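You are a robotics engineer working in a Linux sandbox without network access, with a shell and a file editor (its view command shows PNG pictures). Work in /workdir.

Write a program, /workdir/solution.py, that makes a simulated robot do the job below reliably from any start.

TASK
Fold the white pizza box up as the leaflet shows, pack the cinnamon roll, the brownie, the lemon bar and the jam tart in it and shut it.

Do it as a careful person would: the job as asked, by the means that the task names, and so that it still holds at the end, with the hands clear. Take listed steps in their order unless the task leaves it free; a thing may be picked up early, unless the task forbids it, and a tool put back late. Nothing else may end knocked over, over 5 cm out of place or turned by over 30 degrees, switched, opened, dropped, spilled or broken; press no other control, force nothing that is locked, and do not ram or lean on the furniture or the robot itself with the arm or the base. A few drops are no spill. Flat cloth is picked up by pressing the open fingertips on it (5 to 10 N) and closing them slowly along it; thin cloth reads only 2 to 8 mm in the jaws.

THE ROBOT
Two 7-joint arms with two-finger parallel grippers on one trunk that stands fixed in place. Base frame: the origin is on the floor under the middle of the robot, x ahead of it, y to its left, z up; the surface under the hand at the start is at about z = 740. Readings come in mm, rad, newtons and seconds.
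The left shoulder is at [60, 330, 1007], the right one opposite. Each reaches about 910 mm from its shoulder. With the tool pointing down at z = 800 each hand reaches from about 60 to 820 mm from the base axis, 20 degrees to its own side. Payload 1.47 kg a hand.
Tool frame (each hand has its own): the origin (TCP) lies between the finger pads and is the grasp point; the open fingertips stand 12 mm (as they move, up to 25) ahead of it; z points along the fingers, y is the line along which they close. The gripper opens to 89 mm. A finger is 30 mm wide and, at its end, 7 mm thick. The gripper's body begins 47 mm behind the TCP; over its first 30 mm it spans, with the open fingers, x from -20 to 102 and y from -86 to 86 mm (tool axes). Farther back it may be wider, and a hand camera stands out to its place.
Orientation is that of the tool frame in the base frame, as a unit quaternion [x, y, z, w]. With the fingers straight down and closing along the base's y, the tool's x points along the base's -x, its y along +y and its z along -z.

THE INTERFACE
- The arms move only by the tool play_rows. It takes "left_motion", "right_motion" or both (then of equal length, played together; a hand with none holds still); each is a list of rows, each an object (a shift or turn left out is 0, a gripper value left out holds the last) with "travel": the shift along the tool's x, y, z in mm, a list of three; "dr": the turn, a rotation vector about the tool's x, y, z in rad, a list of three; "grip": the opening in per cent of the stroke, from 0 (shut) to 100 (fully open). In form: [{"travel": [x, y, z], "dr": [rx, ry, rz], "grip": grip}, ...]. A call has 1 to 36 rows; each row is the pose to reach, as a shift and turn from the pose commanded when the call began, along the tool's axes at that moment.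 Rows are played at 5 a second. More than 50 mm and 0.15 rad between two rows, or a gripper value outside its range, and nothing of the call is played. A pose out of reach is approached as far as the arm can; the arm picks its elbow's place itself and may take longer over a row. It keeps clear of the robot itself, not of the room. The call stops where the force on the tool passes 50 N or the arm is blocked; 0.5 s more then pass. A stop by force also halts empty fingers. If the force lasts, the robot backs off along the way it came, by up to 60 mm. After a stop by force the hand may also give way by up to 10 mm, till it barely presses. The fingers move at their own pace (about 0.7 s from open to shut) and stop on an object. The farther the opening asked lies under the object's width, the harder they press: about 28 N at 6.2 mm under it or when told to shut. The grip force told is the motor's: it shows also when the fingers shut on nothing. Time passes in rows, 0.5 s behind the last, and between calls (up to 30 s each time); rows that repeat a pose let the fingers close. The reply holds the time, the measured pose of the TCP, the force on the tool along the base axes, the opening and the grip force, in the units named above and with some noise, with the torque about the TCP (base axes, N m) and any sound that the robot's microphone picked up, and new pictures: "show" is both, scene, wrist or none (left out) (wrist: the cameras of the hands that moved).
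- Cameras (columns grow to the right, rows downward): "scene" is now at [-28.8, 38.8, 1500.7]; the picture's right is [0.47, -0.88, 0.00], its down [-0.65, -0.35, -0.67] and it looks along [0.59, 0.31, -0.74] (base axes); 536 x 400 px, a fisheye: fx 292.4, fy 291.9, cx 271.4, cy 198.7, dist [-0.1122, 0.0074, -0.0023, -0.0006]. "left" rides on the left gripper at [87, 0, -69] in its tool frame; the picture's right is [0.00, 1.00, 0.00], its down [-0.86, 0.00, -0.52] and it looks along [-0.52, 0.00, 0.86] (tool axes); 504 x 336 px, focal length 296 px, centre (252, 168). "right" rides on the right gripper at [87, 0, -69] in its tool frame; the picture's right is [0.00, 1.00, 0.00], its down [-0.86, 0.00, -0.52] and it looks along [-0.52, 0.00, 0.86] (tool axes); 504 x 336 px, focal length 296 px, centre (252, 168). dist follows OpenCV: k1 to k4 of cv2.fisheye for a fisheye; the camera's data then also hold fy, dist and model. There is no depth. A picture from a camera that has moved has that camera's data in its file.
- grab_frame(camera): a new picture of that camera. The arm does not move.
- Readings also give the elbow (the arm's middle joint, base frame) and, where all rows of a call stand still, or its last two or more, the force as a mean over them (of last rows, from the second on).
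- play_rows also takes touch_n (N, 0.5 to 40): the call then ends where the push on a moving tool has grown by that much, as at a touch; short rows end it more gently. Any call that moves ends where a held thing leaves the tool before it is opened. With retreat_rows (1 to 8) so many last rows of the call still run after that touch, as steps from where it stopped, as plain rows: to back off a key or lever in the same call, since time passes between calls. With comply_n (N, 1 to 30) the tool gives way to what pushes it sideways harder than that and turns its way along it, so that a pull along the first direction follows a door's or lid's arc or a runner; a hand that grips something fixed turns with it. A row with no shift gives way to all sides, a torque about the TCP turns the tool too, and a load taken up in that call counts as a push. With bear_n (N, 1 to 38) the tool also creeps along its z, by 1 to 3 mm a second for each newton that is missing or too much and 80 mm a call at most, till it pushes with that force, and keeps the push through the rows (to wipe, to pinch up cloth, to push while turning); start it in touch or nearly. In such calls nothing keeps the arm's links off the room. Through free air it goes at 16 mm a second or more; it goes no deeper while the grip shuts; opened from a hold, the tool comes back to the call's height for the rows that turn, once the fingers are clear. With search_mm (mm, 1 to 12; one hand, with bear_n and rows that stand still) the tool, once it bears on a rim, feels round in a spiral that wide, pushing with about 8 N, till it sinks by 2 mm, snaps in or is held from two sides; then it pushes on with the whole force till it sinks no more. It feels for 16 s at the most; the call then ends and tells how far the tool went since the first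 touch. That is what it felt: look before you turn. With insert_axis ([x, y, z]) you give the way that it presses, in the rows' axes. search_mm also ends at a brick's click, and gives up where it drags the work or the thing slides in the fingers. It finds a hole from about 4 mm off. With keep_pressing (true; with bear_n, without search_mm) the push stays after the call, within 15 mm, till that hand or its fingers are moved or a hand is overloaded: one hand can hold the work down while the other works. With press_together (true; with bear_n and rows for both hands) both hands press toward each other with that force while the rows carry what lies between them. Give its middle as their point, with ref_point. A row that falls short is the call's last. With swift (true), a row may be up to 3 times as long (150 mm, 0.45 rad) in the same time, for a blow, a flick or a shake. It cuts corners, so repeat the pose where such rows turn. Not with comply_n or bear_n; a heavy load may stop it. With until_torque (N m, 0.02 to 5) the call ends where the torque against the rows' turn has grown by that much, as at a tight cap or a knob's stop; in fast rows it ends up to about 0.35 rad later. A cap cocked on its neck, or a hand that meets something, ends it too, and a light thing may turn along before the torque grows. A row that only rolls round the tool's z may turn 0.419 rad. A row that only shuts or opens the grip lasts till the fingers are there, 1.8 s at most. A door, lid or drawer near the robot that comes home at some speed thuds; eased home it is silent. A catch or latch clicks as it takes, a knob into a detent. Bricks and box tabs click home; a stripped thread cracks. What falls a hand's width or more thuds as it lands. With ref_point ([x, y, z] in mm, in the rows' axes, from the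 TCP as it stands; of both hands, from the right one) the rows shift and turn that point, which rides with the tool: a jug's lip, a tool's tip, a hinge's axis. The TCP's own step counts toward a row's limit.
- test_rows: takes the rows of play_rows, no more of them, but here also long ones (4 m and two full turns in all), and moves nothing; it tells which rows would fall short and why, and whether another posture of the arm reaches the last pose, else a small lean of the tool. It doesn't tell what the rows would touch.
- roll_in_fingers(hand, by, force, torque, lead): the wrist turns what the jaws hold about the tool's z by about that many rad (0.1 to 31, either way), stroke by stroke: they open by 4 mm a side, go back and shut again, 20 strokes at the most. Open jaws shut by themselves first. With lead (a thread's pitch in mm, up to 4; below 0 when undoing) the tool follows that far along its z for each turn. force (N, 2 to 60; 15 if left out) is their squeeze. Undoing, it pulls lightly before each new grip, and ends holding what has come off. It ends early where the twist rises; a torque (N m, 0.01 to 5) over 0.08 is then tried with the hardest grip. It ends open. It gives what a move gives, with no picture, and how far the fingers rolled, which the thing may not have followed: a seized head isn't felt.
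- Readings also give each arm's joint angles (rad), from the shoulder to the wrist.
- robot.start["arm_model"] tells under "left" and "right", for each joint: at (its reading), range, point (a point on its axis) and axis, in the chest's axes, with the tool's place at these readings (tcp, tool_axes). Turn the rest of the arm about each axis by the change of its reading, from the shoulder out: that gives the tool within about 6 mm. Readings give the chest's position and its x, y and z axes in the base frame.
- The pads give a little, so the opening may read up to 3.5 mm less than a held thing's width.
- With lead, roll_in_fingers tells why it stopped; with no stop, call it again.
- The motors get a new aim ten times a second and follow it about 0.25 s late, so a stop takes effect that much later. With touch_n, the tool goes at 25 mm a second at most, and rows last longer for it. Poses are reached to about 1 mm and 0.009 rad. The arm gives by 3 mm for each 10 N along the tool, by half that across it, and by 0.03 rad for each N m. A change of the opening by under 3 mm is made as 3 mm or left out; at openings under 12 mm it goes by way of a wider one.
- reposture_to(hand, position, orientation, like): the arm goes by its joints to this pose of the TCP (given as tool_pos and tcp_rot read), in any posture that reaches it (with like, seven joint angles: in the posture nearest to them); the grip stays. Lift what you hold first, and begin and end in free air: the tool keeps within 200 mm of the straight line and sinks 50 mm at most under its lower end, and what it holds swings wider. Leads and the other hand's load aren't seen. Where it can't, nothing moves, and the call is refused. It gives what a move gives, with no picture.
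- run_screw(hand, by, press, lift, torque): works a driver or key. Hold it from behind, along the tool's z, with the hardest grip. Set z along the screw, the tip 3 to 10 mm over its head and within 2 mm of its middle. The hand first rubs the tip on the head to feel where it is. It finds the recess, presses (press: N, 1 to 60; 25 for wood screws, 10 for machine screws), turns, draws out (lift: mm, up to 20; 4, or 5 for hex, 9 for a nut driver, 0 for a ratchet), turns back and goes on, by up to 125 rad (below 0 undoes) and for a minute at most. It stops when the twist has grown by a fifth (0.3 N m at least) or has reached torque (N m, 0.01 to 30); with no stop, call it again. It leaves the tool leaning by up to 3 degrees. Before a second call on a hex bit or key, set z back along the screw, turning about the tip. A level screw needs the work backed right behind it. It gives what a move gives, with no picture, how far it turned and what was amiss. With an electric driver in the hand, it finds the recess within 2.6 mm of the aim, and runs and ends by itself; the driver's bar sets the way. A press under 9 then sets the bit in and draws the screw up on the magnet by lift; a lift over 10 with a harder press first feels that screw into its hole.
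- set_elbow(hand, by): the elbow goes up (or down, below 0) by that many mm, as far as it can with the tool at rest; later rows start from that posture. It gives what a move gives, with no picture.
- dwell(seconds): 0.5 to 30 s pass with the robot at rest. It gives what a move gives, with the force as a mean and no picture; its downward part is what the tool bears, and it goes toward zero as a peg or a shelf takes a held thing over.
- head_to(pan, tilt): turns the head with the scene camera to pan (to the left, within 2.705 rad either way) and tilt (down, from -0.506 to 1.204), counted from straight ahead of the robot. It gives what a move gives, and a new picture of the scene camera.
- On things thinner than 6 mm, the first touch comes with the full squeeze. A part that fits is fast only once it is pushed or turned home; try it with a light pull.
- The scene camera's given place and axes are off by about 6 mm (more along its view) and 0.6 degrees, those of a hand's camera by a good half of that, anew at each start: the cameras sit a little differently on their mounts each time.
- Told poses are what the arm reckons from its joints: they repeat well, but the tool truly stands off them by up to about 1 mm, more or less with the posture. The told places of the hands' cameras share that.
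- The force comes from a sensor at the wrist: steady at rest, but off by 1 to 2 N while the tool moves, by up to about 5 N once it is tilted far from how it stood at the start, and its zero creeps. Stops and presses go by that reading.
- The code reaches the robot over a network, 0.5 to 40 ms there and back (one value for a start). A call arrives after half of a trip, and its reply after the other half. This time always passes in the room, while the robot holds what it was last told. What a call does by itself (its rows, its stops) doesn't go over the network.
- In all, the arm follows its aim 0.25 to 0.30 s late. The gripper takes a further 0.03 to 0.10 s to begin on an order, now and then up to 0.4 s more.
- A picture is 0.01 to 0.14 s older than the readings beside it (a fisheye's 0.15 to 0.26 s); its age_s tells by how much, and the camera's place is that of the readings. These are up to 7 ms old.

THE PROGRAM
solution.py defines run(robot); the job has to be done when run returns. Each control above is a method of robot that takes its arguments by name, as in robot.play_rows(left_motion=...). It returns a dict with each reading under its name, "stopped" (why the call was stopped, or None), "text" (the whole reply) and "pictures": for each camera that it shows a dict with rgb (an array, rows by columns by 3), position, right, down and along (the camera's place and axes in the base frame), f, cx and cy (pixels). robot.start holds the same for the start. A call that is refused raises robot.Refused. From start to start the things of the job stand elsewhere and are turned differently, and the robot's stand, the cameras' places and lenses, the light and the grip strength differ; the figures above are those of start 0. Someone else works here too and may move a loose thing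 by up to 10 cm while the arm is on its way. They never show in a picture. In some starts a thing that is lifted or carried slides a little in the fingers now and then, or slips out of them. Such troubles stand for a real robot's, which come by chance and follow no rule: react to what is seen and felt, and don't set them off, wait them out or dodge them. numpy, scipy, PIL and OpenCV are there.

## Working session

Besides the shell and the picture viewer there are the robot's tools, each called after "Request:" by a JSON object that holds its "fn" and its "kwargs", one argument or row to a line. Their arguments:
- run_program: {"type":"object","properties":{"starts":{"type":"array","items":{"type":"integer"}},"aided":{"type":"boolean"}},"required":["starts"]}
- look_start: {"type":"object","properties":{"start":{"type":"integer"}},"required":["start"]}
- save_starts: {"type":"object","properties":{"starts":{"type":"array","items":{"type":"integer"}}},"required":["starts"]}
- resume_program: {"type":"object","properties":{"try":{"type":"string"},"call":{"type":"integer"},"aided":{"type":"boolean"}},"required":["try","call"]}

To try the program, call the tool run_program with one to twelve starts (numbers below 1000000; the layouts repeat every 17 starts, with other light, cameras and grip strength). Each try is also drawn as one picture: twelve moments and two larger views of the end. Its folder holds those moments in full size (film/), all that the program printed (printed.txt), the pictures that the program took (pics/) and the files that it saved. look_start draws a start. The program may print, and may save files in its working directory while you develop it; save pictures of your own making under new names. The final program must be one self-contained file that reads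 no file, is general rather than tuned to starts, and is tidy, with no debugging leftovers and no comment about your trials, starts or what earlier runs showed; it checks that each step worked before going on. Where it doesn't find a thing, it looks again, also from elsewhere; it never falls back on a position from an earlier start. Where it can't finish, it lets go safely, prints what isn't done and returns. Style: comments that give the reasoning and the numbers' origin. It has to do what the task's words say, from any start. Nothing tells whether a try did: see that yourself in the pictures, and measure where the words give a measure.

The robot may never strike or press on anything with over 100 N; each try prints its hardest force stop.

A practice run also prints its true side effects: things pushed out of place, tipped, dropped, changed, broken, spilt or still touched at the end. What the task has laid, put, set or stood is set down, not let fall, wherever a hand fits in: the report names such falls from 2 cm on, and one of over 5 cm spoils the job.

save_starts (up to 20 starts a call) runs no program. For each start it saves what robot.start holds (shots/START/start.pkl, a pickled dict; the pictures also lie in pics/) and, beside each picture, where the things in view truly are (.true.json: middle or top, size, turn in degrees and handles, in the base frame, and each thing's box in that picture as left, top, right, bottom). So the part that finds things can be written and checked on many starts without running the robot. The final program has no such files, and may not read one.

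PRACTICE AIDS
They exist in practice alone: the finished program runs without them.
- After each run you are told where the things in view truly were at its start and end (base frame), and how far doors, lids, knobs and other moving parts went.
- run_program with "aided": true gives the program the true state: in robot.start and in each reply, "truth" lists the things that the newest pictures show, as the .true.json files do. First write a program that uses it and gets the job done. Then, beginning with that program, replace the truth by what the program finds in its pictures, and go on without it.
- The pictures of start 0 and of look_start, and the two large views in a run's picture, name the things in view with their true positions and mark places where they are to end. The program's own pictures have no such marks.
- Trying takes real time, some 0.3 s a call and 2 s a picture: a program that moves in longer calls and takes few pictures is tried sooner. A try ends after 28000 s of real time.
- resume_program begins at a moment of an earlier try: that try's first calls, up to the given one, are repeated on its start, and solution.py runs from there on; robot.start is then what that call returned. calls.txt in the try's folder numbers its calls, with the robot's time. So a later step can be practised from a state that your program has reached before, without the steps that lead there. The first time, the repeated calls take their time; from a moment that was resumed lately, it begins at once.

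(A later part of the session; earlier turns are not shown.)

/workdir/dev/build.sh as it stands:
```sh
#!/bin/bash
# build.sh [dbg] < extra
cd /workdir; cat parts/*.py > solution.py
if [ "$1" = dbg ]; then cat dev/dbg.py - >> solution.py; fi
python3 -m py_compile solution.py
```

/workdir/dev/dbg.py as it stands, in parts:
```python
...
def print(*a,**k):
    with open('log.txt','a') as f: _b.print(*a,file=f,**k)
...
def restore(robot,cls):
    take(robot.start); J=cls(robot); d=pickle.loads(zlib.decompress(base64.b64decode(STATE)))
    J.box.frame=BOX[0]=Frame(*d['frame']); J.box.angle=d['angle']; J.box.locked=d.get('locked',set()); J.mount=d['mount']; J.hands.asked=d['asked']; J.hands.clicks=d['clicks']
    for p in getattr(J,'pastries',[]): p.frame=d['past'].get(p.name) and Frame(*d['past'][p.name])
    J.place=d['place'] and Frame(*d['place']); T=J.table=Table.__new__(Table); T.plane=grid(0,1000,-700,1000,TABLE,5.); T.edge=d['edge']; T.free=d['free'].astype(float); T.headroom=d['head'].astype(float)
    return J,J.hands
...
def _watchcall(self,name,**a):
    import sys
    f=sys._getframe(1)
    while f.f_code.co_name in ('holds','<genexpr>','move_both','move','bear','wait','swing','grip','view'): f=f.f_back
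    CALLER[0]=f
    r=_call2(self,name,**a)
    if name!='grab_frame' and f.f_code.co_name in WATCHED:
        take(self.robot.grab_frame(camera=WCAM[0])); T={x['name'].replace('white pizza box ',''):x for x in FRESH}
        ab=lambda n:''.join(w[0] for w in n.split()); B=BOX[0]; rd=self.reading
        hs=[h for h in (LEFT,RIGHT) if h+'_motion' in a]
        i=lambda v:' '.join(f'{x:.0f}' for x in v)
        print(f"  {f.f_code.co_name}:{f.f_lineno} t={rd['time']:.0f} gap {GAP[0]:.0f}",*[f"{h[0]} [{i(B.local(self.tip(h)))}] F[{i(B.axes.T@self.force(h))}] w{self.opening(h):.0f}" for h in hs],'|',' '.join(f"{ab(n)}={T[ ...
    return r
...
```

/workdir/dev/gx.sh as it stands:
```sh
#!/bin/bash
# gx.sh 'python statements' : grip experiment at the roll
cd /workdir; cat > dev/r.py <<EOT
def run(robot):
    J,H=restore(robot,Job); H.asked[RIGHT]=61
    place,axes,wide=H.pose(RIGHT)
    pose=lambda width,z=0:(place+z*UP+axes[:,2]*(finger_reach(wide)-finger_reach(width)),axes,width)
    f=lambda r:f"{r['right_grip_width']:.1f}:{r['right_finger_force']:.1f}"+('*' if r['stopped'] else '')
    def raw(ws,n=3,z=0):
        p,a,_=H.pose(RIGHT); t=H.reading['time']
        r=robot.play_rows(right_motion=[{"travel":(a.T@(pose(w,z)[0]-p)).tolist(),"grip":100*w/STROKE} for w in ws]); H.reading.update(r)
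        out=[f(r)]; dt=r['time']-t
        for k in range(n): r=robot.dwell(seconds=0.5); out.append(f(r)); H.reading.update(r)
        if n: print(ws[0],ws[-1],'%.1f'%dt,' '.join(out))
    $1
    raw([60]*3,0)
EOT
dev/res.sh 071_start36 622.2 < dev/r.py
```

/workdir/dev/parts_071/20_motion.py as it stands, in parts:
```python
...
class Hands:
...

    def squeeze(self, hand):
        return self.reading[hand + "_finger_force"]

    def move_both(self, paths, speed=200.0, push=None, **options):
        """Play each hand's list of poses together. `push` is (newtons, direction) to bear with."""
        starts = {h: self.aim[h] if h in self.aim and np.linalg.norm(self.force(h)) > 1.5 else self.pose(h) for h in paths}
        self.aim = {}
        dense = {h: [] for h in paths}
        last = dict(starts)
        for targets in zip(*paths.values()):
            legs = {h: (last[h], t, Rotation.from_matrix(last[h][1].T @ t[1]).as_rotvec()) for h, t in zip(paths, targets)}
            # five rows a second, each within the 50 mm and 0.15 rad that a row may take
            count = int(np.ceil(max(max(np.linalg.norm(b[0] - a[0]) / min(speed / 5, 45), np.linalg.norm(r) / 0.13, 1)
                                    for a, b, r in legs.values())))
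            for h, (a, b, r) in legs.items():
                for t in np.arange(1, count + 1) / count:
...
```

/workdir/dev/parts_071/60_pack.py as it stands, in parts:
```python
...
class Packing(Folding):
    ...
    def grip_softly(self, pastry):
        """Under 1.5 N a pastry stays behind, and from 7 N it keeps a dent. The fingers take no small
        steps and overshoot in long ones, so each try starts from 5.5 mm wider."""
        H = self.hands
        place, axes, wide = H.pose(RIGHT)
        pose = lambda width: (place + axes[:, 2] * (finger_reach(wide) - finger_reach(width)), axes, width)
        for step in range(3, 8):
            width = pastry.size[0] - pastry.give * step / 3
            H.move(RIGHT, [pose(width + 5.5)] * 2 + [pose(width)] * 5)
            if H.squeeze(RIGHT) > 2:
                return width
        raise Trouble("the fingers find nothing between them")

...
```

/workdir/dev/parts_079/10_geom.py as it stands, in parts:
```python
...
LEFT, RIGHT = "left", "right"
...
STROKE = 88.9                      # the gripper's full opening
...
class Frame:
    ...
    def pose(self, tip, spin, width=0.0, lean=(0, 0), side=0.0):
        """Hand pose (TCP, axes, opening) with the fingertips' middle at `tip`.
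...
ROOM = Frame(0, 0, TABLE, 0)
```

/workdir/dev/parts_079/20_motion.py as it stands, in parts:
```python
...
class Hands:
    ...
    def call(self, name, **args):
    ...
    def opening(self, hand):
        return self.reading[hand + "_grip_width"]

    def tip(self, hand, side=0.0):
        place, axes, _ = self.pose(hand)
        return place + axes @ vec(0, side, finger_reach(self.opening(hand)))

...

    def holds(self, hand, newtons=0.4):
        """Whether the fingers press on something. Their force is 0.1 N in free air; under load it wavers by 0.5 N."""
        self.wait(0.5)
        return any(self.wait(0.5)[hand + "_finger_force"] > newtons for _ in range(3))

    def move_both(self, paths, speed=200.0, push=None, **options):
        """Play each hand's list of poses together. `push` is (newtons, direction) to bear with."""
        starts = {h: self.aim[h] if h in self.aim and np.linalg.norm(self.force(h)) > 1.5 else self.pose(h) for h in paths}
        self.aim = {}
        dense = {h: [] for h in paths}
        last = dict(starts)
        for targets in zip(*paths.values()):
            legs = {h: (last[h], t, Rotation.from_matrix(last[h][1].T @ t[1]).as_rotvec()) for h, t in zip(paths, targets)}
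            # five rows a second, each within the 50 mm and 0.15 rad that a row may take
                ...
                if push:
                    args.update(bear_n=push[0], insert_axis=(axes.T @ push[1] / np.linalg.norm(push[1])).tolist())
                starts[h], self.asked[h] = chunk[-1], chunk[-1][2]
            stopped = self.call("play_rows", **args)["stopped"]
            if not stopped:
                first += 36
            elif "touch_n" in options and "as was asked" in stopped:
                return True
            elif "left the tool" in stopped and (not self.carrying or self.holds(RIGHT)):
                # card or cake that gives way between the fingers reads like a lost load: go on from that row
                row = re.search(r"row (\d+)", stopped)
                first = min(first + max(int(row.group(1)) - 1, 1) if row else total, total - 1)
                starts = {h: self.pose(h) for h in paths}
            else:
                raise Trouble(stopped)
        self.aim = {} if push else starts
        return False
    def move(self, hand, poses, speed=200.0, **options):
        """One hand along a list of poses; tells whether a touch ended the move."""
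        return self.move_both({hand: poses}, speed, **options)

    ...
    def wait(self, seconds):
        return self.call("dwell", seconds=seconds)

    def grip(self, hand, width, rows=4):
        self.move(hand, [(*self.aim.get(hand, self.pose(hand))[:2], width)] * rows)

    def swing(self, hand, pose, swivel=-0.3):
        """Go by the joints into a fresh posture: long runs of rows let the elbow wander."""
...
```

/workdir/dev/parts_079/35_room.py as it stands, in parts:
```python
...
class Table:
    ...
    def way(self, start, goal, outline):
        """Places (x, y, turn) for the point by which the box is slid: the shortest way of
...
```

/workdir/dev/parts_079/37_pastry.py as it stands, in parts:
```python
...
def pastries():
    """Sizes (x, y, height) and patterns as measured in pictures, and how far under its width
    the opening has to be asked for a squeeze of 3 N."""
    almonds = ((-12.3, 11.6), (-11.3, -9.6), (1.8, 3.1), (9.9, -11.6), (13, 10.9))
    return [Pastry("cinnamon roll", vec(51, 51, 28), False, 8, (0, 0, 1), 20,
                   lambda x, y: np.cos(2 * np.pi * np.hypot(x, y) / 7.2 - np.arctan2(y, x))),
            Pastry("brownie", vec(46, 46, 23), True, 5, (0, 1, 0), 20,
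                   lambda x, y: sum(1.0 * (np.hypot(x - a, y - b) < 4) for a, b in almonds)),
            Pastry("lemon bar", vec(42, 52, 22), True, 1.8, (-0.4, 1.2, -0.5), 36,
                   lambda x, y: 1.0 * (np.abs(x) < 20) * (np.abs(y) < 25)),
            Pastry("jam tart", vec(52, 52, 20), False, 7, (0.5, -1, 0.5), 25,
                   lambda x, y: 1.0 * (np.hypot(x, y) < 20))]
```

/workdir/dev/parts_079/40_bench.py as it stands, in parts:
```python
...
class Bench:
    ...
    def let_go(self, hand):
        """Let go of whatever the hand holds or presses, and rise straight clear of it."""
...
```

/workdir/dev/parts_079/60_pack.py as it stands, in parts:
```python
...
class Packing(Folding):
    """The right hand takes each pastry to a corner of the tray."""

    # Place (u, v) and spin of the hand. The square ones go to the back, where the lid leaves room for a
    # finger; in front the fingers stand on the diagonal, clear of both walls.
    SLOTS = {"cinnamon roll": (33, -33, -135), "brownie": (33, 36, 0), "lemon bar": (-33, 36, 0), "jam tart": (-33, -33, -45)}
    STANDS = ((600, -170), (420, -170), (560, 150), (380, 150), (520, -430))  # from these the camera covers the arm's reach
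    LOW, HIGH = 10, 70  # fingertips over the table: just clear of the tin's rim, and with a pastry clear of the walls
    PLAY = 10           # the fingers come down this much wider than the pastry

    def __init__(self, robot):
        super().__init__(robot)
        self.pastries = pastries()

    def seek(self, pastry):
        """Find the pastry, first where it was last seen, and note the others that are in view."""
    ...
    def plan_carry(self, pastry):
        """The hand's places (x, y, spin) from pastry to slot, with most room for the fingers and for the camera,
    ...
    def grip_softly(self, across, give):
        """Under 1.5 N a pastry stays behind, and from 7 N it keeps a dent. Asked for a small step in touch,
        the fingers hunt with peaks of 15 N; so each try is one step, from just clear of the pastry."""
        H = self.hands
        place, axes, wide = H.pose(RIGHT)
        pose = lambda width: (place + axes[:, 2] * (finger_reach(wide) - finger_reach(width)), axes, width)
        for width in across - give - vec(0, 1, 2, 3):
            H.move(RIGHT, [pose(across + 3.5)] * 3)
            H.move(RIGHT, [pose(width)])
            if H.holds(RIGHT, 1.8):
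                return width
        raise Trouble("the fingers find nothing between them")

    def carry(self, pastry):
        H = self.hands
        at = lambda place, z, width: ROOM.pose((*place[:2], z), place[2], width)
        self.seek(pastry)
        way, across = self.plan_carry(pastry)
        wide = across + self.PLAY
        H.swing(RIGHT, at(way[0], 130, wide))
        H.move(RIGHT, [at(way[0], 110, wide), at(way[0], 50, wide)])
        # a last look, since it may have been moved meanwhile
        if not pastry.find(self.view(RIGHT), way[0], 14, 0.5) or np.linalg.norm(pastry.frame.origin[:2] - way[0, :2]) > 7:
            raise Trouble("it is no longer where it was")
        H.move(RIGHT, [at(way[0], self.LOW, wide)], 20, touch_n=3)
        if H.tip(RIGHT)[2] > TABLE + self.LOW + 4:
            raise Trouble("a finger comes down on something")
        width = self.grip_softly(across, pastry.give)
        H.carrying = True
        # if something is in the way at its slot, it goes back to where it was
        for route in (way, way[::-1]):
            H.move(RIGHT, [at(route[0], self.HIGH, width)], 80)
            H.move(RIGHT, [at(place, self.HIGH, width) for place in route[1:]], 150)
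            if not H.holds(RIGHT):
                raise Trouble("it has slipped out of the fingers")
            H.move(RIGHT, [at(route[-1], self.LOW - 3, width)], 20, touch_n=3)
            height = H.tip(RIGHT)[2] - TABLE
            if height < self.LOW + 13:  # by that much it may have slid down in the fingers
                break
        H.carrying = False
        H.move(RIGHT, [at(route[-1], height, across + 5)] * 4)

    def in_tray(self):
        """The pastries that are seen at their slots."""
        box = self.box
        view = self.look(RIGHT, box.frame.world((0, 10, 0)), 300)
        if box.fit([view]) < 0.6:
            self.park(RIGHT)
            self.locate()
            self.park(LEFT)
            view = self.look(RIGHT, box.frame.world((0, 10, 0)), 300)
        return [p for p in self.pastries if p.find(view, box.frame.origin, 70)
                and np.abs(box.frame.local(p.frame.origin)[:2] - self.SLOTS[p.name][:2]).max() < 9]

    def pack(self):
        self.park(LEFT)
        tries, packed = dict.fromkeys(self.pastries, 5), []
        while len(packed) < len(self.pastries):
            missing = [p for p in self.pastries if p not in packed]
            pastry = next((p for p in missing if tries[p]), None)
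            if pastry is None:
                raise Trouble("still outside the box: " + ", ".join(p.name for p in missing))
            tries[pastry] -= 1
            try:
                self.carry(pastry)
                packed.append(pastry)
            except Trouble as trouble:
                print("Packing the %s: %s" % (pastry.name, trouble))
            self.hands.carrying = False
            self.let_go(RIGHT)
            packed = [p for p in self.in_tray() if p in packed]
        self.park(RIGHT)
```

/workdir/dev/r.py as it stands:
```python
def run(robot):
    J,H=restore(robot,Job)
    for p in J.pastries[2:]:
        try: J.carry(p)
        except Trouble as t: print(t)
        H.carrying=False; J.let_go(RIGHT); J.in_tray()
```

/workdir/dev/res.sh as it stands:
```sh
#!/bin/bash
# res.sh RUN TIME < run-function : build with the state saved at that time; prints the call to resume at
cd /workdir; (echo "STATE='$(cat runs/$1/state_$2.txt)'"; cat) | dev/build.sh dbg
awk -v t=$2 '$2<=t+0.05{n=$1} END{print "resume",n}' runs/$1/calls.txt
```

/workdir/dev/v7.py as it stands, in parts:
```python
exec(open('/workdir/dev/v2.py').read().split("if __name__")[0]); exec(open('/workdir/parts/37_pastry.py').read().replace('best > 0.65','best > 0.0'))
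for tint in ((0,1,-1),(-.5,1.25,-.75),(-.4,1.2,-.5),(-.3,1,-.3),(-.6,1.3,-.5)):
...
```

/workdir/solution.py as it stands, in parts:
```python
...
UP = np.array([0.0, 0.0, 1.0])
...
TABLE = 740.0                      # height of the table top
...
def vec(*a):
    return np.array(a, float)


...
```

View /workdir/runs/080_start47/film.png

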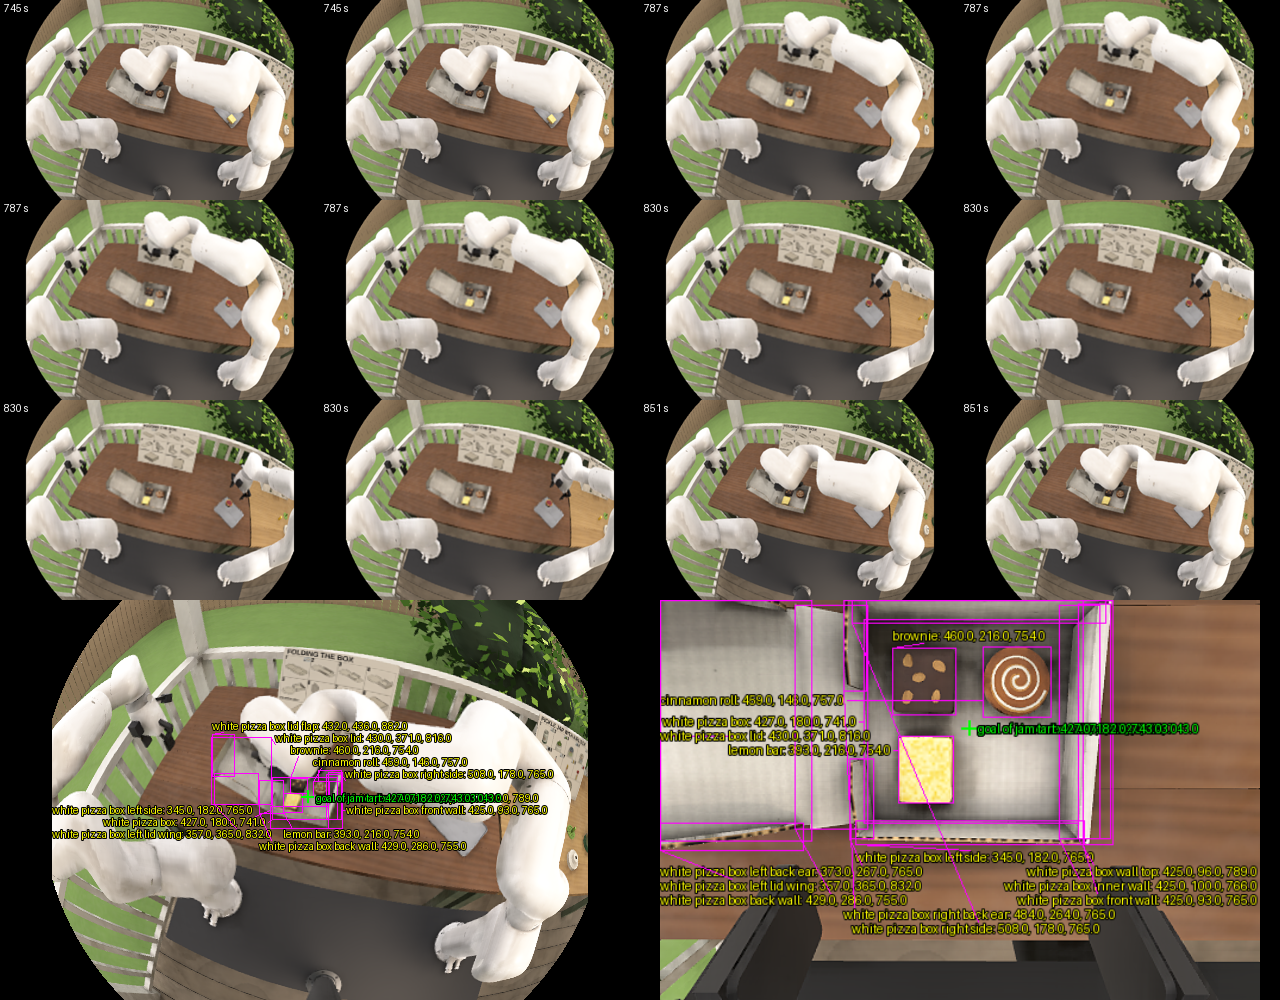

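```bash
cd /workdir; dev/gx.sh 'raw([61]*2,0,60)
    for a in (61,54,48.5,46.5):
        for k in range(9): raw([a]*3,0,60); raw([43],1,60)
        print()'
```

```text
resume 338
```

Request:
{"fn": "resume_program", "kwargs": {
  "try": "071_start36",
  "call": 347,
  "aided": true
}}

```text
start 36: the program crashed; ended at 636 s after 1 calls; force stops 0; side effects: none; picture: runs/081_start36/film.png
truly, at the start (base frame, mm): white pizza box middle [435.0, 121.0, 741.0], turned 8.0 degrees; cinnamon roll middle [687.0, -223.0, 758.0], turned -152.0 degrees; white pizza box inside top [434.0, 122.0, 743.0], turned 8.0 degrees; brownie middle [582.0, -182.0, 755.0], turned -147.0 degrees; lemon bar middle [646.0, -148.0, 755.0], turned -156.0 degrees; jam tart middle [623.0, -257.0, 754.0], turned -152.0 degrees; white pizza box right side middle [539.0, 135.0, 741.0], turned to 0.0 degrees (shut 90.0, open 0.0); white pizza box front wall middle [450.0, 12.0, 741.0], turned to -0.0 degrees (shut 90.0, open 0.0); white pizza box back wall middle [420.0, 230.0, 741.0], turned to -0.0 degrees (shut 90.0, open 0.0); white pizza box left side middle [330.0, 106.0, 741.0], turned to 0.0 degrees (shut 90.0, open 0.0); white pizza box wall top middle [453.0, -15.0, 741.0], turned to -0.0 degrees (shut 90.0, open 0.0); white pizza box right front ear middle [554.0, 24.0, 741.0], turned to -0.0 degrees (shut 90.0, open 0.0); white pizza box right back ear middle [524.0, 244.0, 741.0], turned to 0.0 degrees (shut 90.0, open 0.0); white pizza box inner wall middle [457.0, -41.0, 741.0], turned to 0.0 degrees (shut 90.0, open 0.0); white pizza box left front ear middle [346.0, -5.0, 741.0], turned to -0.0 degrees (shut 90.0, open 0.0); white pizza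 box left back ear middle [316.0, 215.0, 741.0], turned to 0.0 degrees (shut 90.0, open 0.0)
truly, at the end (base frame, mm): white pizza box middle [385.0, 185.0, 741.0], turned 0.0 degrees; cinnamon roll middle [687.0, -223.0, 758.0], turned -152.0 degrees; white pizza box inside top [385.0, 187.0, 743.0], turned 0.0 degrees; brownie middle [582.0, -182.0, 755.0], turned -147.0 degrees; lemon bar middle [646.0, -148.0, 755.0], turned -156.0 degrees; jam tart middle [623.0, -257.0, 754.0], turned -152.0 degrees; baking tin middle [634.0, -203.0, 744.0], turned -152.0 degrees; white pizza box lid flap middle [384.0, 435.0, 888.0], turned to 61.5 degrees (shut 90.0, open 0.0); white pizza box left lid wing middle [309.0, 365.0, 836.0], turned to 93.9 degrees (shut 90.0, open 0.0); white pizza box lid middle [384.0, 374.0, 820.0], turned to -0.2 degrees (shut 90.0, open 0.0); white pizza box right lid wing middle [461.0, 365.0, 836.0], turned to 92.9 degrees (shut 90.0, open 0.0); white pizza box back wall middle [385.0, 290.0, 756.0], turned to 37.6 degrees (shut 90.0, open 0.0); white pizza box left back ear middle [329.0, 271.0, 765.0], turned to 84.6 degrees (shut 90.0, open 0.0); white pizza box right back ear middle [440.0, 271.0, 765.0], turned to 84.9 degrees (shut 90.0, open 0.0); white pizza box front wall middle [385.0, 98.0, 765.0], turned to 89.4 degrees (shut 90.0, open 0.0); white pizza box wall top middle [385.0, 101.0, 789.0], turned to 89.0 degrees (shut 90.0, open 0.0)
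truly, parts that move: white pizza box right side turns from 90 (shut) to 0 (open) degrees: 0 at the start, 0 to 0 on the way, 0 at the end; white pizza box front wall turns from 90 (shut) to 0 (open) degrees: -0 at the start, -0 to 89.4 on the way, 89.4 at the end; white pizza box back wall turns from 90 (shut) to 0 (open) degrees: -0 at the start, -0 to 37.6 on the way, 37.6 at the end; white pizza box left side turns from 90 (shut) to 0 (open) degrees: 0 at the start, 0 to 0 on the way, 0 at the end; white pizza box wall top turns from 90 (shut) to 0 (open) degrees: -0 at the start, -0 to 89 on the way, 89 at the end; white pizza box right front ear turns from 90 (shut) to 0 (open) degrees: -0 at the start, -0 to -0 on the way, -0 at the end; white pizza box right back ear turns from 90 (shut) to 0 (open) degrees: 0 at the start, 0 to 84.9 on the way, 84.9 at the end; white pizza box inner wall turns from 90 (shut) to 0 (open) degrees: 0 at the start, 0 to 0 on the way, 0 at the end
Traceback (most recent call last):
  File "solution.py", line 1550, in run
    raw([61]*2,0,60)
    ~~~^^^^^^^^^^^^^
  File "solution.py", line 1546, in raw
    r=robot.play_rows(right_motion=[{"travel":(a.T@(pose(w,z)[0]-p)).tolist(),"grip":100*w/STROKE} for w in ws]); H.reading.update(r)
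Refused: row 1 steps farther than a row can; nothing moved
```

```bash
cd /workdir; dev/gx.sh 'raw([61]*2,0,45)
    for a in (61,54,48.5,46.5):
        for k in range(9): raw([a]*3,0,45); raw([43],1,45)
        print()'
```

```text
resume 338
```

Request:
{"fn": "resume_program", "kwargs": {
  "try": "071_start36",
  "call": 347,
  "aided": true
}}

```text
start 36: the program ran to its end; ended at 750 s after 110 calls; force stops 0; side effects: none; picture: runs/082_start36/film.png
truly, at the start (base frame, mm): white pizza box middle [435.0, 121.0, 741.0], turned 8.0 degrees; cinnamon roll middle [687.0, -223.0, 758.0], turned -152.0 degrees; white pizza box inside top [434.0, 122.0, 743.0], turned 8.0 degrees; brownie middle [582.0, -182.0, 755.0], turned -147.0 degrees; lemon bar middle [646.0, -148.0, 755.0], turned -156.0 degrees; jam tart middle [623.0, -257.0, 754.0], turned -152.0 degrees; white pizza box right side middle [539.0, 135.0, 741.0], turned to 0.0 degrees (shut 90.0, open 0.0); white pizza box front wall middle [450.0, 12.0, 741.0], turned to -0.0 degrees (shut 90.0, open 0.0); white pizza box back wall middle [420.0, 230.0, 741.0], turned to -0.0 degrees (shut 90.0, open 0.0); white pizza box left side middle [330.0, 106.0, 741.0], turned to 0.0 degrees (shut 90.0, open 0.0); white pizza box wall top middle [453.0, -15.0, 741.0], turned to -0.0 degrees (shut 90.0, open 0.0); white pizza box right front ear middle [554.0, 24.0, 741.0], turned to -0.0 degrees (shut 90.0, open 0.0); white pizza box right back ear middle [524.0, 244.0, 741.0], turned to 0.0 degrees (shut 90.0, open 0.0); white pizza box inner wall middle [457.0, -41.0, 741.0], turned to 0.0 degrees (shut 90.0, open 0.0); white pizza box left front ear middle [346.0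, -5.0, 741.0], turned to -0.0 degrees (shut 90.0, open 0.0); white pizza box left back ear middle [316.0, 215.0, 741.0], turned to 0.0 degrees (shut 90.0, open 0.0)
truly, at the end (base frame, mm): white pizza box middle [385.0, 185.0, 741.0], turned 0.0 degrees; cinnamon roll middle [687.0, -223.0, 758.0], turned -152.0 degrees; white pizza box inside top [385.0, 187.0, 743.0], turned 0.0 degrees; brownie middle [582.0, -182.0, 755.0], turned -147.0 degrees; lemon bar middle [646.0, -148.0, 755.0], turned -156.0 degrees; jam tart middle [623.0, -257.0, 754.0], turned -152.0 degrees; baking tin middle [634.0, -203.0, 744.0], turned -152.0 degrees; white pizza box lid flap middle [384.0, 435.0, 888.0], turned to 61.5 degrees (shut 90.0, open 0.0); white pizza box left lid wing middle [309.0, 365.0, 836.0], turned to 93.9 degrees (shut 90.0, open 0.0); white pizza box lid middle [384.0, 374.0, 820.0], turned to -0.2 degrees (shut 90.0, open 0.0); white pizza box right lid wing middle [461.0, 365.0, 836.0], turned to 92.9 degrees (shut 90.0, open 0.0); white pizza box back wall middle [385.0, 290.0, 756.0], turned to 37.6 degrees (shut 90.0, open 0.0); white pizza box left back ear middle [329.0, 271.0, 765.0], turned to 84.6 degrees (shut 90.0, open 0.0); white pizza box right back ear middle [440.0, 271.0, 765.0], turned to 84.9 degrees (shut 90.0, open 0.0); white pizza box front wall middle [385.0, 98.0, 765.0], turned to 89.4 degrees (shut 90.0, open 0.0); white pizza box wall top middle [385.0, 101.0, 789.0], turned to 89.0 degrees (shut 90.0, open 0.0)
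truly, parts that move: white pizza box right side turns from 90 (shut) to 0 (open) degrees: 0 at the start, 0 to 0 on the way, 0 at the end; white pizza box front wall turns from 90 (shut) to 0 (open) degrees: -0 at the start, -0 to 89.4 on the way, 89.4 at the end; white pizza box back wall turns from 90 (shut) to 0 (open) degrees: -0 at the start, -0 to 37.6 on the way, 37.6 at the end; white pizza box left side turns from 90 (shut) to 0 (open) degrees: 0 at the start, 0 to 0 on the way, 0 at the end; white pizza box wall top turns from 90 (shut) to 0 (open) degrees: -0 at the start, -0 to 89 on the way, 89 at the end; white pizza box right front ear turns from 90 (shut) to 0 (open) degrees: -0 at the start, -0 to -0 on the way, -0 at the end; white pizza box right back ear turns from 90 (shut) to 0 (open) degrees: 0 at the start, 0 to 84.9 on the way, 84.9 at the end; white pizza box inner wall turns from 90 (shut) to 0 (open) degrees: 0 at the start, 0 to 0 on the way, 0 at the end
```

```bash
cd /workdir; cat runs/082_start36/log.txt
```

```text
43 43 0.7 42.9:0.1 42.9:0.0
43 43 0.7 42.9:0.0 42.9:0.1
43 43 1.2 42.9:0.0 42.9:0.1
43 43 1.3 42.9:0.0 42.9:0.0
43 43 0.7 42.9:0.0 42.9:0.1
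43 43 1.2 42.9:0.1 42.9:0.0
43 43 1.3 42.9:0.0 42.9:0.2
43 43 0.7 42.9:0.1 42.9:0.1
43 43 0.7 42.9:0.0 42.9:0.1

43 43 0.9 42.9:0.0 42.9:0.0
43 43 1.2 42.9:0.1 42.9:0.1
43 43 0.8 42.9:0.1 42.9:0.2
43 43 0.8 42.9:0.0 42.9:0.1
43 43 1.2 42.9:0.0 42.9:0.0
43 43 1.2 42.9:0.0 42.9:0.1
43 43 1.3 42.9:0.0 42.9:0.1
43 43 0.7 42.9:0.1 42.9:0.1
43 43 1.2 42.9:0.0 42.9:0.1

43 43 1.3 42.9:0.1 42.9:0.1
43 43 0.9 42.9:0.0 42.9:0.0
43 43 0.7 42.9:0.0 42.9:0.1
43 43 1.1 42.9:0.0 42.9:0.0
43 43 1.0 42.9:0.0 42.9:0.0
43 43 0.7 42.9:0.0 42.9:0.0
43 43 1.2 42.9:0.0 42.9:0.0
43 43 1.3 42.9:0.0 42.9:0.2
43 43 0.7 42.9:0.1 42.9:0.1

43 43 0.7 42.9:0.1 42.9:0.0
43 43 1.2 42.9:0.0 42.9:0.1
43 43 1.3 42.9:0.1 42.9:0.0
43 43 0.7 42.9:0.0 42.9:0.1
43 43 0.7 42.9:0.2 42.9:0.0
43 43 1.2 42.9:0.0 42.9:0.0
43 43 0.7 42.9:0.0 42.9:0.1
43 43 0.7 42.9:0.0 42.9:0.1
43 43 1.2 42.9:0.0 42.9:0.1
```

```bash
cd /workdir; cat > dev/gy.sh <<'XEOF'
#!/bin/bash
# gy.sh 'python statements' : grip experiment on all four pastries
cd /workdir; cat > dev/r.py <<EOT
def run(robot):
    J,H=restore(robot,Job)
    f=lambda r:f"{r['right_grip_width']:.1f}:{r['right_finger_force']:.1f}"+('*' if r['stopped'] else '')
    at=lambda place,z,width: ROOM.pose((*place[:2],z),place[2],width)
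    for k,p in enumerate(J.pastries):
        J.seek(p); way,across=J.plan_carry(p); wide=across+10
        H.swing(RIGHT,at(way[0],130,wide)); H.move(RIGHT,[at(way[0],110,wide),at(way[0],50,wide)]); H.move(RIGHT,[at(way[0],10,wide)],60)
        print(p.name,across)
        def raw(ws,n=3,z=0):
            P,a,_=H.pose(RIGHT); t=H.reading['time']
            r=robot.play_rows(right_motion=[{"travel":(a.T@(at(way[0],10+z,w)[0]-P)).tolist(),"grip":100*w/STROKE} for w in ws]); H.reading.update(r)
            out=[f(r)]; dt=r['time']-t
            for k in range(n): r=robot.dwell(seconds=0.5); out.append(f(r)); H.reading.update(r)
            if n: print('%.1f %.1f'%(ws[0],ws[-1]),'%.1f'%dt,' '.join(out))
        $1
        raw([wide]*3,0); H.asked[RIGHT]=wide; H.aim={}; J.let_go(RIGHT)
EOT
dev/res.sh 071_start36 622.2 < dev/r.py
XEOF
chmod +x dev/gy.sh; dev/gy.sh 'for g in ([5,6,7,8,9,10],[3,4,5,6,7,8],[1,1.8,2.5,3.2,4,5],[4,5,6,7,8,9,10])[k]: raw([across+3.5]*3,0); raw([across-g],4)'
```

```text
resume 338
```

Request:
{"fn": "resume_program", "kwargs": {
  "try": "071_start36",
  "call": 338,
  "aided": true
}}

```text
start 36: the program ran to its end; ended at 825 s after 186 calls; force stops 0; side effects: none; picture: runs/083_start36/film.png
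truly, at the start (base frame, mm): white pizza box middle [435.0, 121.0, 741.0], turned 8.0 degrees; cinnamon roll middle [687.0, -223.0, 758.0], turned -152.0 degrees; white pizza box inside top [434.0, 122.0, 743.0], turned 8.0 degrees; brownie middle [582.0, -182.0, 755.0], turned -147.0 degrees; lemon bar middle [646.0, -148.0, 755.0], turned -156.0 degrees; jam tart middle [623.0, -257.0, 754.0], turned -152.0 degrees; white pizza box right side middle [539.0, 135.0, 741.0], turned to 0.0 degrees (shut 90.0, open 0.0); white pizza box front wall middle [450.0, 12.0, 741.0], turned to -0.0 degrees (shut 90.0, open 0.0); white pizza box back wall middle [420.0, 230.0, 741.0], turned to -0.0 degrees (shut 90.0, open 0.0); white pizza box left side middle [330.0, 106.0, 741.0], turned to 0.0 degrees (shut 90.0, open 0.0); white pizza box wall top middle [453.0, -15.0, 741.0], turned to -0.0 degrees (shut 90.0, open 0.0); white pizza box right front ear middle [554.0, 24.0, 741.0], turned to -0.0 degrees (shut 90.0, open 0.0); white pizza box right back ear middle [524.0, 244.0, 741.0], turned to 0.0 degrees (shut 90.0, open 0.0); white pizza box inner wall middle [457.0, -41.0, 741.0], turned to 0.0 degrees (shut 90.0, open 0.0); white pizza box left front ear middle [346.0, -5.0, 741.0], turned to -0.0 degrees (shut 90.0, open 0.0); white pizza box left back ear middle [316.0, 215.0, 741.0], turned to 0.0 degrees (shut 90.0, open 0.0)
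truly, at the end (base frame, mm): white pizza box middle [385.0, 185.0, 741.0], turned 0.0 degrees; cinnamon roll middle [688.0, -221.0, 758.0], turned -154.0 degrees; white pizza box inside top [385.0, 187.0, 743.0], turned 0.0 degrees; brownie middle [582.0, -181.0, 755.0], turned -147.0 degrees; lemon bar middle [646.0, -147.0, 755.0], turned -156.0 degrees; jam tart middle [623.0, -257.0, 754.0], turned -154.0 degrees; baking tin middle [634.0, -203.0, 744.0], turned -152.0 degrees; white pizza box lid flap middle [384.0, 435.0, 888.0], turned to 61.5 degrees (shut 90.0, open 0.0); white pizza box left lid wing middle [309.0, 365.0, 836.0], turned to 93.9 degrees (shut 90.0, open 0.0); white pizza box lid middle [384.0, 374.0, 820.0], turned to -0.2 degrees (shut 90.0, open 0.0); white pizza box right lid wing middle [461.0, 365.0, 836.0], turned to 92.9 degrees (shut 90.0, open 0.0); white pizza box back wall middle [385.0, 290.0, 756.0], turned to 37.6 degrees (shut 90.0, open 0.0); white pizza box left back ear middle [329.0, 271.0, 765.0], turned to 84.6 degrees (shut 90.0, open 0.0); white pizza box right back ear middle [440.0, 271.0, 765.0], turned to 84.9 degrees (shut 90.0, open 0.0); white pizza box right front ear middle [437.0, 102.0, 765.0], turned to 89.6 degrees (shut 90.0, open 0.0); white pizza box wall top middle [385.0, 101.0, 789.0], turned to 89.0 degrees (shut 90.0, open 0.0)
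truly, parts that move: white pizza box right side turns from 90 (shut) to 0 (open) degrees: 0 at the start, 0 to 144 on the way, 89.3 at the end; white pizza box front wall turns from 90 (shut) to 0 (open) degrees: -0 at the start, -1.6 to 90.7 on the way, 89.4 at the end; white pizza box back wall turns from 90 (shut) to 0 (open) degrees: -0 at the start, -2 to 85.9 on the way, 37.6 at the end; white pizza box left side turns from 90 (shut) to 0 (open) degrees: 0 at the start, 0 to 147.1 on the way, 89.1 at the end; white pizza box wall top turns from 90 (shut) to 0 (open) degrees: -0 at the start, -0 to 97.5 on the way, 89 at the end; white pizza box right front ear turns from 90 (shut) to 0 (open) degrees: -0 at the start, -21.9 to 156.1 on the way, 89.6 at the end; white pizza box right back ear turns from 90 (shut) to 0 (open) degrees: 0 at the start, -21.9 to 144.7 on the way, 84.9 at the end; white pizza box inner wall turns from 90 (shut) to 0 (open) degrees: 0 at the start, 0 to 109.2 on the way, 90.1 at the end
```

```bash
cd /workdir; cat runs/083_start36/log.txt
```

```text
cinnamon roll 51.0
46.0 46.0 1.2 46.4:1.4 46.4:1.3 46.4:1.4 46.4:1.5 46.4:1.1
45.0 45.0 0.7 44.9:5.2 45.5:4.2 44.9:1.7 45.1:2.1 45.1:1.9
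44.0 44.0 1.2 44.9:2.3 44.9:1.8 44.9:2.1 44.9:2.1 44.9:2.0
43.0 43.0 0.9 44.0:3.4 43.6:2.6 43.6:2.4 43.6:2.0 43.6:2.7
42.0 42.0 0.7 43.6:5.0 42.9:3.0 42.9:2.9 42.9:3.0 42.9:2.9
41.0 41.0 1.3 42.0:3.6 42.5:3.5 42.5:3.7 42.5:3.8 42.5:3.8
brownie 46.0
43.0 43.0 0.7 43.6:1.4 43.6:1.6 43.6:1.1 43.6:1.9 43.6:1.5
42.0 42.0 0.9 41.6:2.8 41.6:2.8 41.6:2.6 41.6:2.9 41.6:2.9
41.0 41.0 1.3 41.6:2.3 41.6:2.6 41.6:2.6 41.6:2.8 41.6:2.9
40.0 40.0 1.2 40.7:3.3 40.7:3.4 40.7:3.6 40.7:3.3 40.7:2.9
39.0 39.0 1.2 40.5:3.8 40.5:4.0 40.5:4.2 40.5:4.1 40.5:3.8
38.0 38.0 1.2 39.2:5.8 39.2:5.9 39.2:5.8 39.2:5.5 39.2:5.9
lemon bar 42.0
41.0 41.0 0.9 41.6:2.3 41.6:1.7 41.6:1.7 41.6:1.7 41.6:1.9
40.2 40.2 1.2 39.6:23.7 41.1:3.4 41.1:3.1 41.1:2.6 41.1:3.4
39.5 39.5 0.9 41.1:4.8 41.1:4.4 41.1:4.0 41.1:4.6 41.1:4.8
38.8 38.8 0.7 40.7:7.7 40.7:6.7 40.7:6.6 40.7:7.0 40.7:7.4
38.0 38.0 1.1 40.5:10.5 40.5:10.2 40.5:10.2 40.5:10.2 40.5:10.3
37.0 37.0 0.7 40.5:13.5 40.0:12.1 40.0:12.2 40.0:12.2 40.0:12.3
jam tart 52.0
48.0 48.0 0.7 48.8:2.2 48.4:1.3 48.4:1.8 48.4:1.4 48.4:0.8
47.0 47.0 1.2 47.5:1.0 47.5:1.6 47.5:1.8 47.5:2.1 47.5:1.7
46.0 46.0 0.9 46.9:3.8 46.9:2.5 46.9:2.6 46.9:2.8 46.9:2.2
45.0 45.0 1.2 46.4:2.7 42.5:0.1 46.4:2.8 46.4:2.9 46.4:2.9
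44.0 44.0 1.2 45.5:3.5 45.5:3.1 45.5:3.2 45.5:3.4 45.5:3.0
43.0 43.0 0.7 45.5:6.1 44.4:4.5 44.4:4.5 44.4:4.5 44.4:4.4
42.0 42.0 0.7 44.4:7.0 44.0:4.9 44.0:4.7 44.0:4.7 44.0:4.4
```

```bash
cd /workdir; dev/gy.sh 'w=across-p.give; raw([across+3.5]*3,0); raw([w],4); H.asked[RIGHT]=w; H.aim={}; H.carrying=True; out=[]
        try:
            H.move(RIGHT,[at(way[0],70,w)],80)
            for n in range(9):
                for route in (way[:5],way[4::-1]):
                    H.move(RIGHT,[at(pl,70,w) for pl in route[1:]],150); out.append(f(H.reading))
            H.move(RIGHT,[at(way[0],7,w)],20,touch_n=3); print("down at",H.tip(RIGHT)[2]-TABLE)
        except Trouble as t: print(t); H.carrying=False; print(*out); J.let_go(RIGHT); continue
        H.carrying=False; print(*out)'
```

```text
resume 338
```

Request:
{"fn": "resume_program", "kwargs": {
  "try": "071_start36",
  "call": 338,
  "aided": true
}}

```text
start 36: the program ran to its end; ended at 970 s after 140 calls; force stops 0; side effects: none; picture: runs/084_start36/film.png
truly, at the start (base frame, mm): white pizza box middle [435.0, 121.0, 741.0], turned 8.0 degrees; cinnamon roll middle [687.0, -223.0, 758.0], turned -152.0 degrees; white pizza box inside top [434.0, 122.0, 743.0], turned 8.0 degrees; brownie middle [582.0, -182.0, 755.0], turned -147.0 degrees; lemon bar middle [646.0, -148.0, 755.0], turned -156.0 degrees; jam tart middle [623.0, -257.0, 754.0], turned -152.0 degrees; white pizza box right side middle [539.0, 135.0, 741.0], turned to 0.0 degrees (shut 90.0, open 0.0); white pizza box front wall middle [450.0, 12.0, 741.0], turned to -0.0 degrees (shut 90.0, open 0.0); white pizza box back wall middle [420.0, 230.0, 741.0], turned to -0.0 degrees (shut 90.0, open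 0.0); white pizza box left side middle [330.0, 106.0, 741.0], turned to 0.0 degrees (shut 90.0, open 0.0); white pizza box wall top middle [453.0, -15.0, 741.0], turned to -0.0 degrees (shut 90.0, open 0.0); white pizza box right front ear middle [554.0, 24.0, 741.0], turned to -0.0 degrees (shut 90.0, open 0.0); white pizza box right back ear middle [524.0, 244.0, 741.0], turned to 0.0 degrees (shut 90.0, open 0.0); white pizza box inner wall middle [457.0, -41.0, 741.0], turned to 0.0 degrees (shut 90.0, open 0.0); white pizza box left front ear middle [346.0, -5.0, 741.0], turned to -0.0 degrees (shut 90.0, open 0.0); white pizza box left back ear middle [316.0, 215.0, 741.0], turned to 0.0 degrees (shut 90.0, open 0.0)
truly, at the end (base frame, mm): white pizza box middle [385.0, 185.0, 741.0], turned 0.0 degrees; cinnamon roll middle [686.0, -223.0, 758.0], turned -153.0 degrees; white pizza box inside top [385.0, 187.0, 743.0], turned 0.0 degrees; brownie middle [582.0, -181.0, 755.0], turned -147.0 degrees; lemon bar middle [647.0, -148.0, 755.0], turned -156.0 degrees; jam tart middle [622.0, -257.0, 754.0], turned -152.0 degrees; baking tin middle [635.0, -203.0, 744.0], turned -152.0 degrees; white pizza box lid flap middle [384.0, 435.0, 888.0], turned to 61.5 degrees (shut 90.0, open 0.0); white pizza box left lid wing middle [309.0, 365.0, 836.0], turned to 93.9 degrees (shut 90.0, open 0.0); white pizza box lid middle [384.0, 374.0, 820.0], turned to -0.2 degrees (shut 90.0, open 0.0); white pizza box right lid wing middle [461.0, 365.0, 836.0], turned to 92.9 degrees (shut 90.0, open 0.0); white pizza box back wall middle [385.0, 290.0, 756.0], turned to 37.6 degrees (shut 90.0, open 0.0); white pizza box left back ear middle [329.0, 271.0, 765.0], turned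 to 84.6 degrees (shut 90.0, open 0.0); white pizza box right back ear middle [440.0, 271.0, 765.0], turned to 84.9 degrees (shut 90.0, open 0.0); white pizza box right front ear middle [437.0, 102.0, 765.0], turned to 89.6 degrees (shut 90.0, open 0.0); white pizza box wall top middle [385.0, 101.0, 789.0], turned to 89.0 degrees (shut 90.0, open 0.0)
truly, parts that move: white pizza box right side turns from 90 (shut) to 0 (open) degrees: 0 at the start, 0 to 89.3 on the way, 89.3 at the end; white pizza box front wall turns from 90 (shut) to 0 (open) degrees: -0 at the start, -0 to 89.4 on the way, 89.4 at the end; white pizza box back wall turns from 90 (shut) to 0 (open) degrees: -0 at the start, -0 to 37.6 on the way, 37.6 at the end; white pizza box left side turns from 90 (shut) to 0 (open) degrees: 0 at the start, 0 to 89.1 on the way, 89.1 at the end; white pizza box wall top turns from 90 (shut) to 0 (open) degrees: -0 at the start, -0 to 89 on the way, 89 at the end; white pizza box right front ear turns from 90 (shut) to 0 (open) degrees: -0 at the start, -0 to 89.6 on the way, 89.6 at the end; white pizza box right back ear turns from 90 (shut) to 0 (open) degrees: 0 at the start, 0 to 84.9 on the way, 84.9 at the end; white pizza box inner wall turns from 90 (shut) to 0 (open) degrees: 0 at the start, 0 to 90.1 on the way, 90.1 at the end
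```

```bash
cd /workdir; cut -c1-220 runs/084_start36/log.txt
```

```text
cinnamon roll 51.0
43.0 43.0 0.9 44.0:3.5 44.0:2.7 44.0:2.8 44.0:2.8 44.0:2.4
down at 9.864721432528995
44.0:2.3 44.0:2.7 44.0:2.2 44.0:2.5 44.0:2.5 44.0:2.4 44.0:2.7 44.0:2.7 44.0:2.6 44.0:2.4 44.0:2.7 44.0:2.3 44.0:2.4 44.0:2.7 44.0:2.3 44.0:2.1 44.0:2.4 44.0:2.2
brownie 46.0
41.0 41.0 1.2 42.0:2.3 42.0:2.1 42.0:2.4 42.0:2.3 42.0:2.2
down at 9.330246034585116
42.0:2.2 42.0:2.1 42.0:2.5 42.0:2.1 42.0:2.8 42.0:2.4 42.0:2.0 42.0:3.1 42.0:2.9 42.0:1.8 42.0:2.7 42.0:2.1 42.0:2.6 42.0:2.6 42.0:2.0 42.0:2.7 42.0:2.3 42.0:2.4
lemon bar 42.0
40.2 40.2 1.3 41.1:3.4 41.1:3.3 41.1:3.7 41.1:3.1 41.1:3.8
down at 9.031193206858802
41.1:3.3 41.1:3.3 41.1:4.0 41.1:3.3 41.1:3.2 41.1:3.4 41.1:3.7 41.1:3.2 41.1:3.4 41.1:3.2 41.1:3.7 41.1:3.6 41.1:3.6 41.1:3.8 41.1:3.0 41.1:3.5 41.1:3.1 41.1:3.3
jam tart 52.0
45.0 45.0 1.2 46.4:2.6 46.4:3.2 46.4:2.2 46.4:2.3 46.4:2.3
down at 9.071979053142286
46.4:2.1 46.4:2.6 46.4:2.6 46.4:2.7 46.4:2.6 46.4:2.8 46.4:2.2 46.4:2.5 46.4:2.8 46.4:2.9 46.4:2.6 46.4:2.6 46.4:2.9 46.4:2.5 46.4:2.2 46.4:2.5 46.4:2.4 46.4:2.3
```

```bash
cd /workdir; python3 - <<'EOF'
def sub(path, old, new):
    s=open(path).read(); assert s.count(old)==1,(path,old,s.count(old)); open(path,'w').write(s.replace(old,new))
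P='parts/20_motion.py'
s=open(P).read()
a=s.index('    def holds('); b=s.index('    def move_both')
s=s[:a]+'''    def squeeze(self, hand):
        """The fingers' force once they are at rest: on soft things they may swing by 4 mm for a second or two."""
        readings = []
        for _ in range(12):
            self.wait(0.5)
            readings.append((self.opening(hand), self.reading[hand + "_finger_force"]))
            if len(readings) > 2 and (np.ptp(readings[-3:], axis=0) < (0.7, 1.3)).all():
                break
        return np.mean(readings[-3:], axis=0)[1]

    def loaded(self):
        """Whether a pastry is still in the right hand: in free air the fingers' force is 0.1 N."""
        return self.carrying and self.squeeze(RIGHT) > 0.5

'''+s[b:]
open(P,'w').write(s)
sub(P,'(not self.carrying or self.holds(RIGHT))','(not self.carrying or self.loaded())')
sub(P,'        return self.call("dwell", seconds=seconds)','        self.call("dwell", seconds=seconds)')
P='parts/37_pastry.py'
sub(P,'False, 8,','False, 7.5,'); sub(P,'False, 7,','False, 6.5,'); sub(P,'a squeeze of 3 N','a squeeze of 2.5 N')
P='parts/60_pack.py'
sub(P,'''    # Place (u, v) and spin of the hand. The square ones go to the back, where the lid leaves room for a
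    # finger; in front the fingers stand on the diagonal, clear of both walls.
    SLOTS = {"cinnamon roll": (33, -33, -135), "brownie": (33, 36, 0), "lemon bar": (-33, 36, 0), "jam tart": (-33, -33, -45)}
''','''    # Place (u, v) and spin of the hand. The back is filled first, so that none is carried over another. There the
    # lid leaves room for a finger; in front the narrow bar does, and the tart is held on the diagonal.
    SLOTS = {"cinnamon roll": (-33, 36, 0), "brownie": (33, 36, 0), "lemon bar": (-33, -33, -90), "jam tart": (33, -33, -135)}
''')
sub(P,'vec(0, 1, 2, 3)','vec(0, 1, 2)')
sub(P,'H.holds(RIGHT, 1.8)','H.squeeze(RIGHT) > 1.5')
sub(P,'''Asked for a small step in touch,
        the fingers hunt with peaks of 15 N; so each try is one step, from just clear of the pastry."""''','''The fingers take no small
        steps, so each try starts from just clear of the pastry."""''')
sub(P,'not H.holds(RIGHT)','not H.loaded()')
sub(P,'''    def in_tray(self):''','''    def empty_hand(self):
        """A pastry that is still held after a mishap is lowered till it rests, before the fingers open."""
        H = self.hands
        held, H.carrying = H.loaded(), False
        if held:
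            H.move(RIGHT, [H.pose(RIGHT, (TABLE + 5 - H.tip(RIGHT)[2]) * UP)], 20, touch_n=3)
            H.grip(RIGHT, H.opening(RIGHT) + 12)
        self.let_go(RIGHT)

    def in_tray(self):''')
sub(P,'''            self.hands.carrying = False
            self.let_go(RIGHT)
''','''            self.empty_hand()
''')
sub('dev/dbg.py',"('holds','<genexpr>',","('squeeze','loaded',")
EOF
dev/build.sh dbg < dev/r_full.py; sed -n '/^class Packing/,/^# ---.*shutting/p' solution.py | head -20
```

```text
class Packing(Folding):
    """The right hand takes each pastry to a corner of the tray."""

    # Place (u, v) and spin of the hand. The back is filled first, so that none is carried over another. There the
    # lid leaves room for a finger; in front the narrow bar does, and the tart is held on the diagonal.
    SLOTS = {"cinnamon roll": (-33, 36, 0), "brownie": (33, 36, 0), "lemon bar": (-33, -33, -90), "jam tart": (33, -33, -135)}
    STANDS = ((600, -170), (420, -170), (560, 150), (380, 150), (520, -430))  # from these the camera covers the arm's reach
    LOW, HIGH = 10, 70  # fingertips over the table: just clear of the tin's rim, and with a pastry clear of the walls
    PLAY = 10           # the fingers come down this much wider than the pastry

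    def __init__(self, robot):
        super().__init__(robot)
        self.pastries = pastries()

    def seek(self, pastry):
        """Find the pastry, first where it was last seen, and note the others that are in view."""
        last = [(pastry.frame.origin, 250)] if pastry.frame else []
        for stand, height in last + [(stand, 380) for stand in self.STANDS]:
            view = self.look(RIGHT, stand, height)
            if pastry in [p for p in self.pastries if p.find(view, stand, 0.7 * height)]:
```

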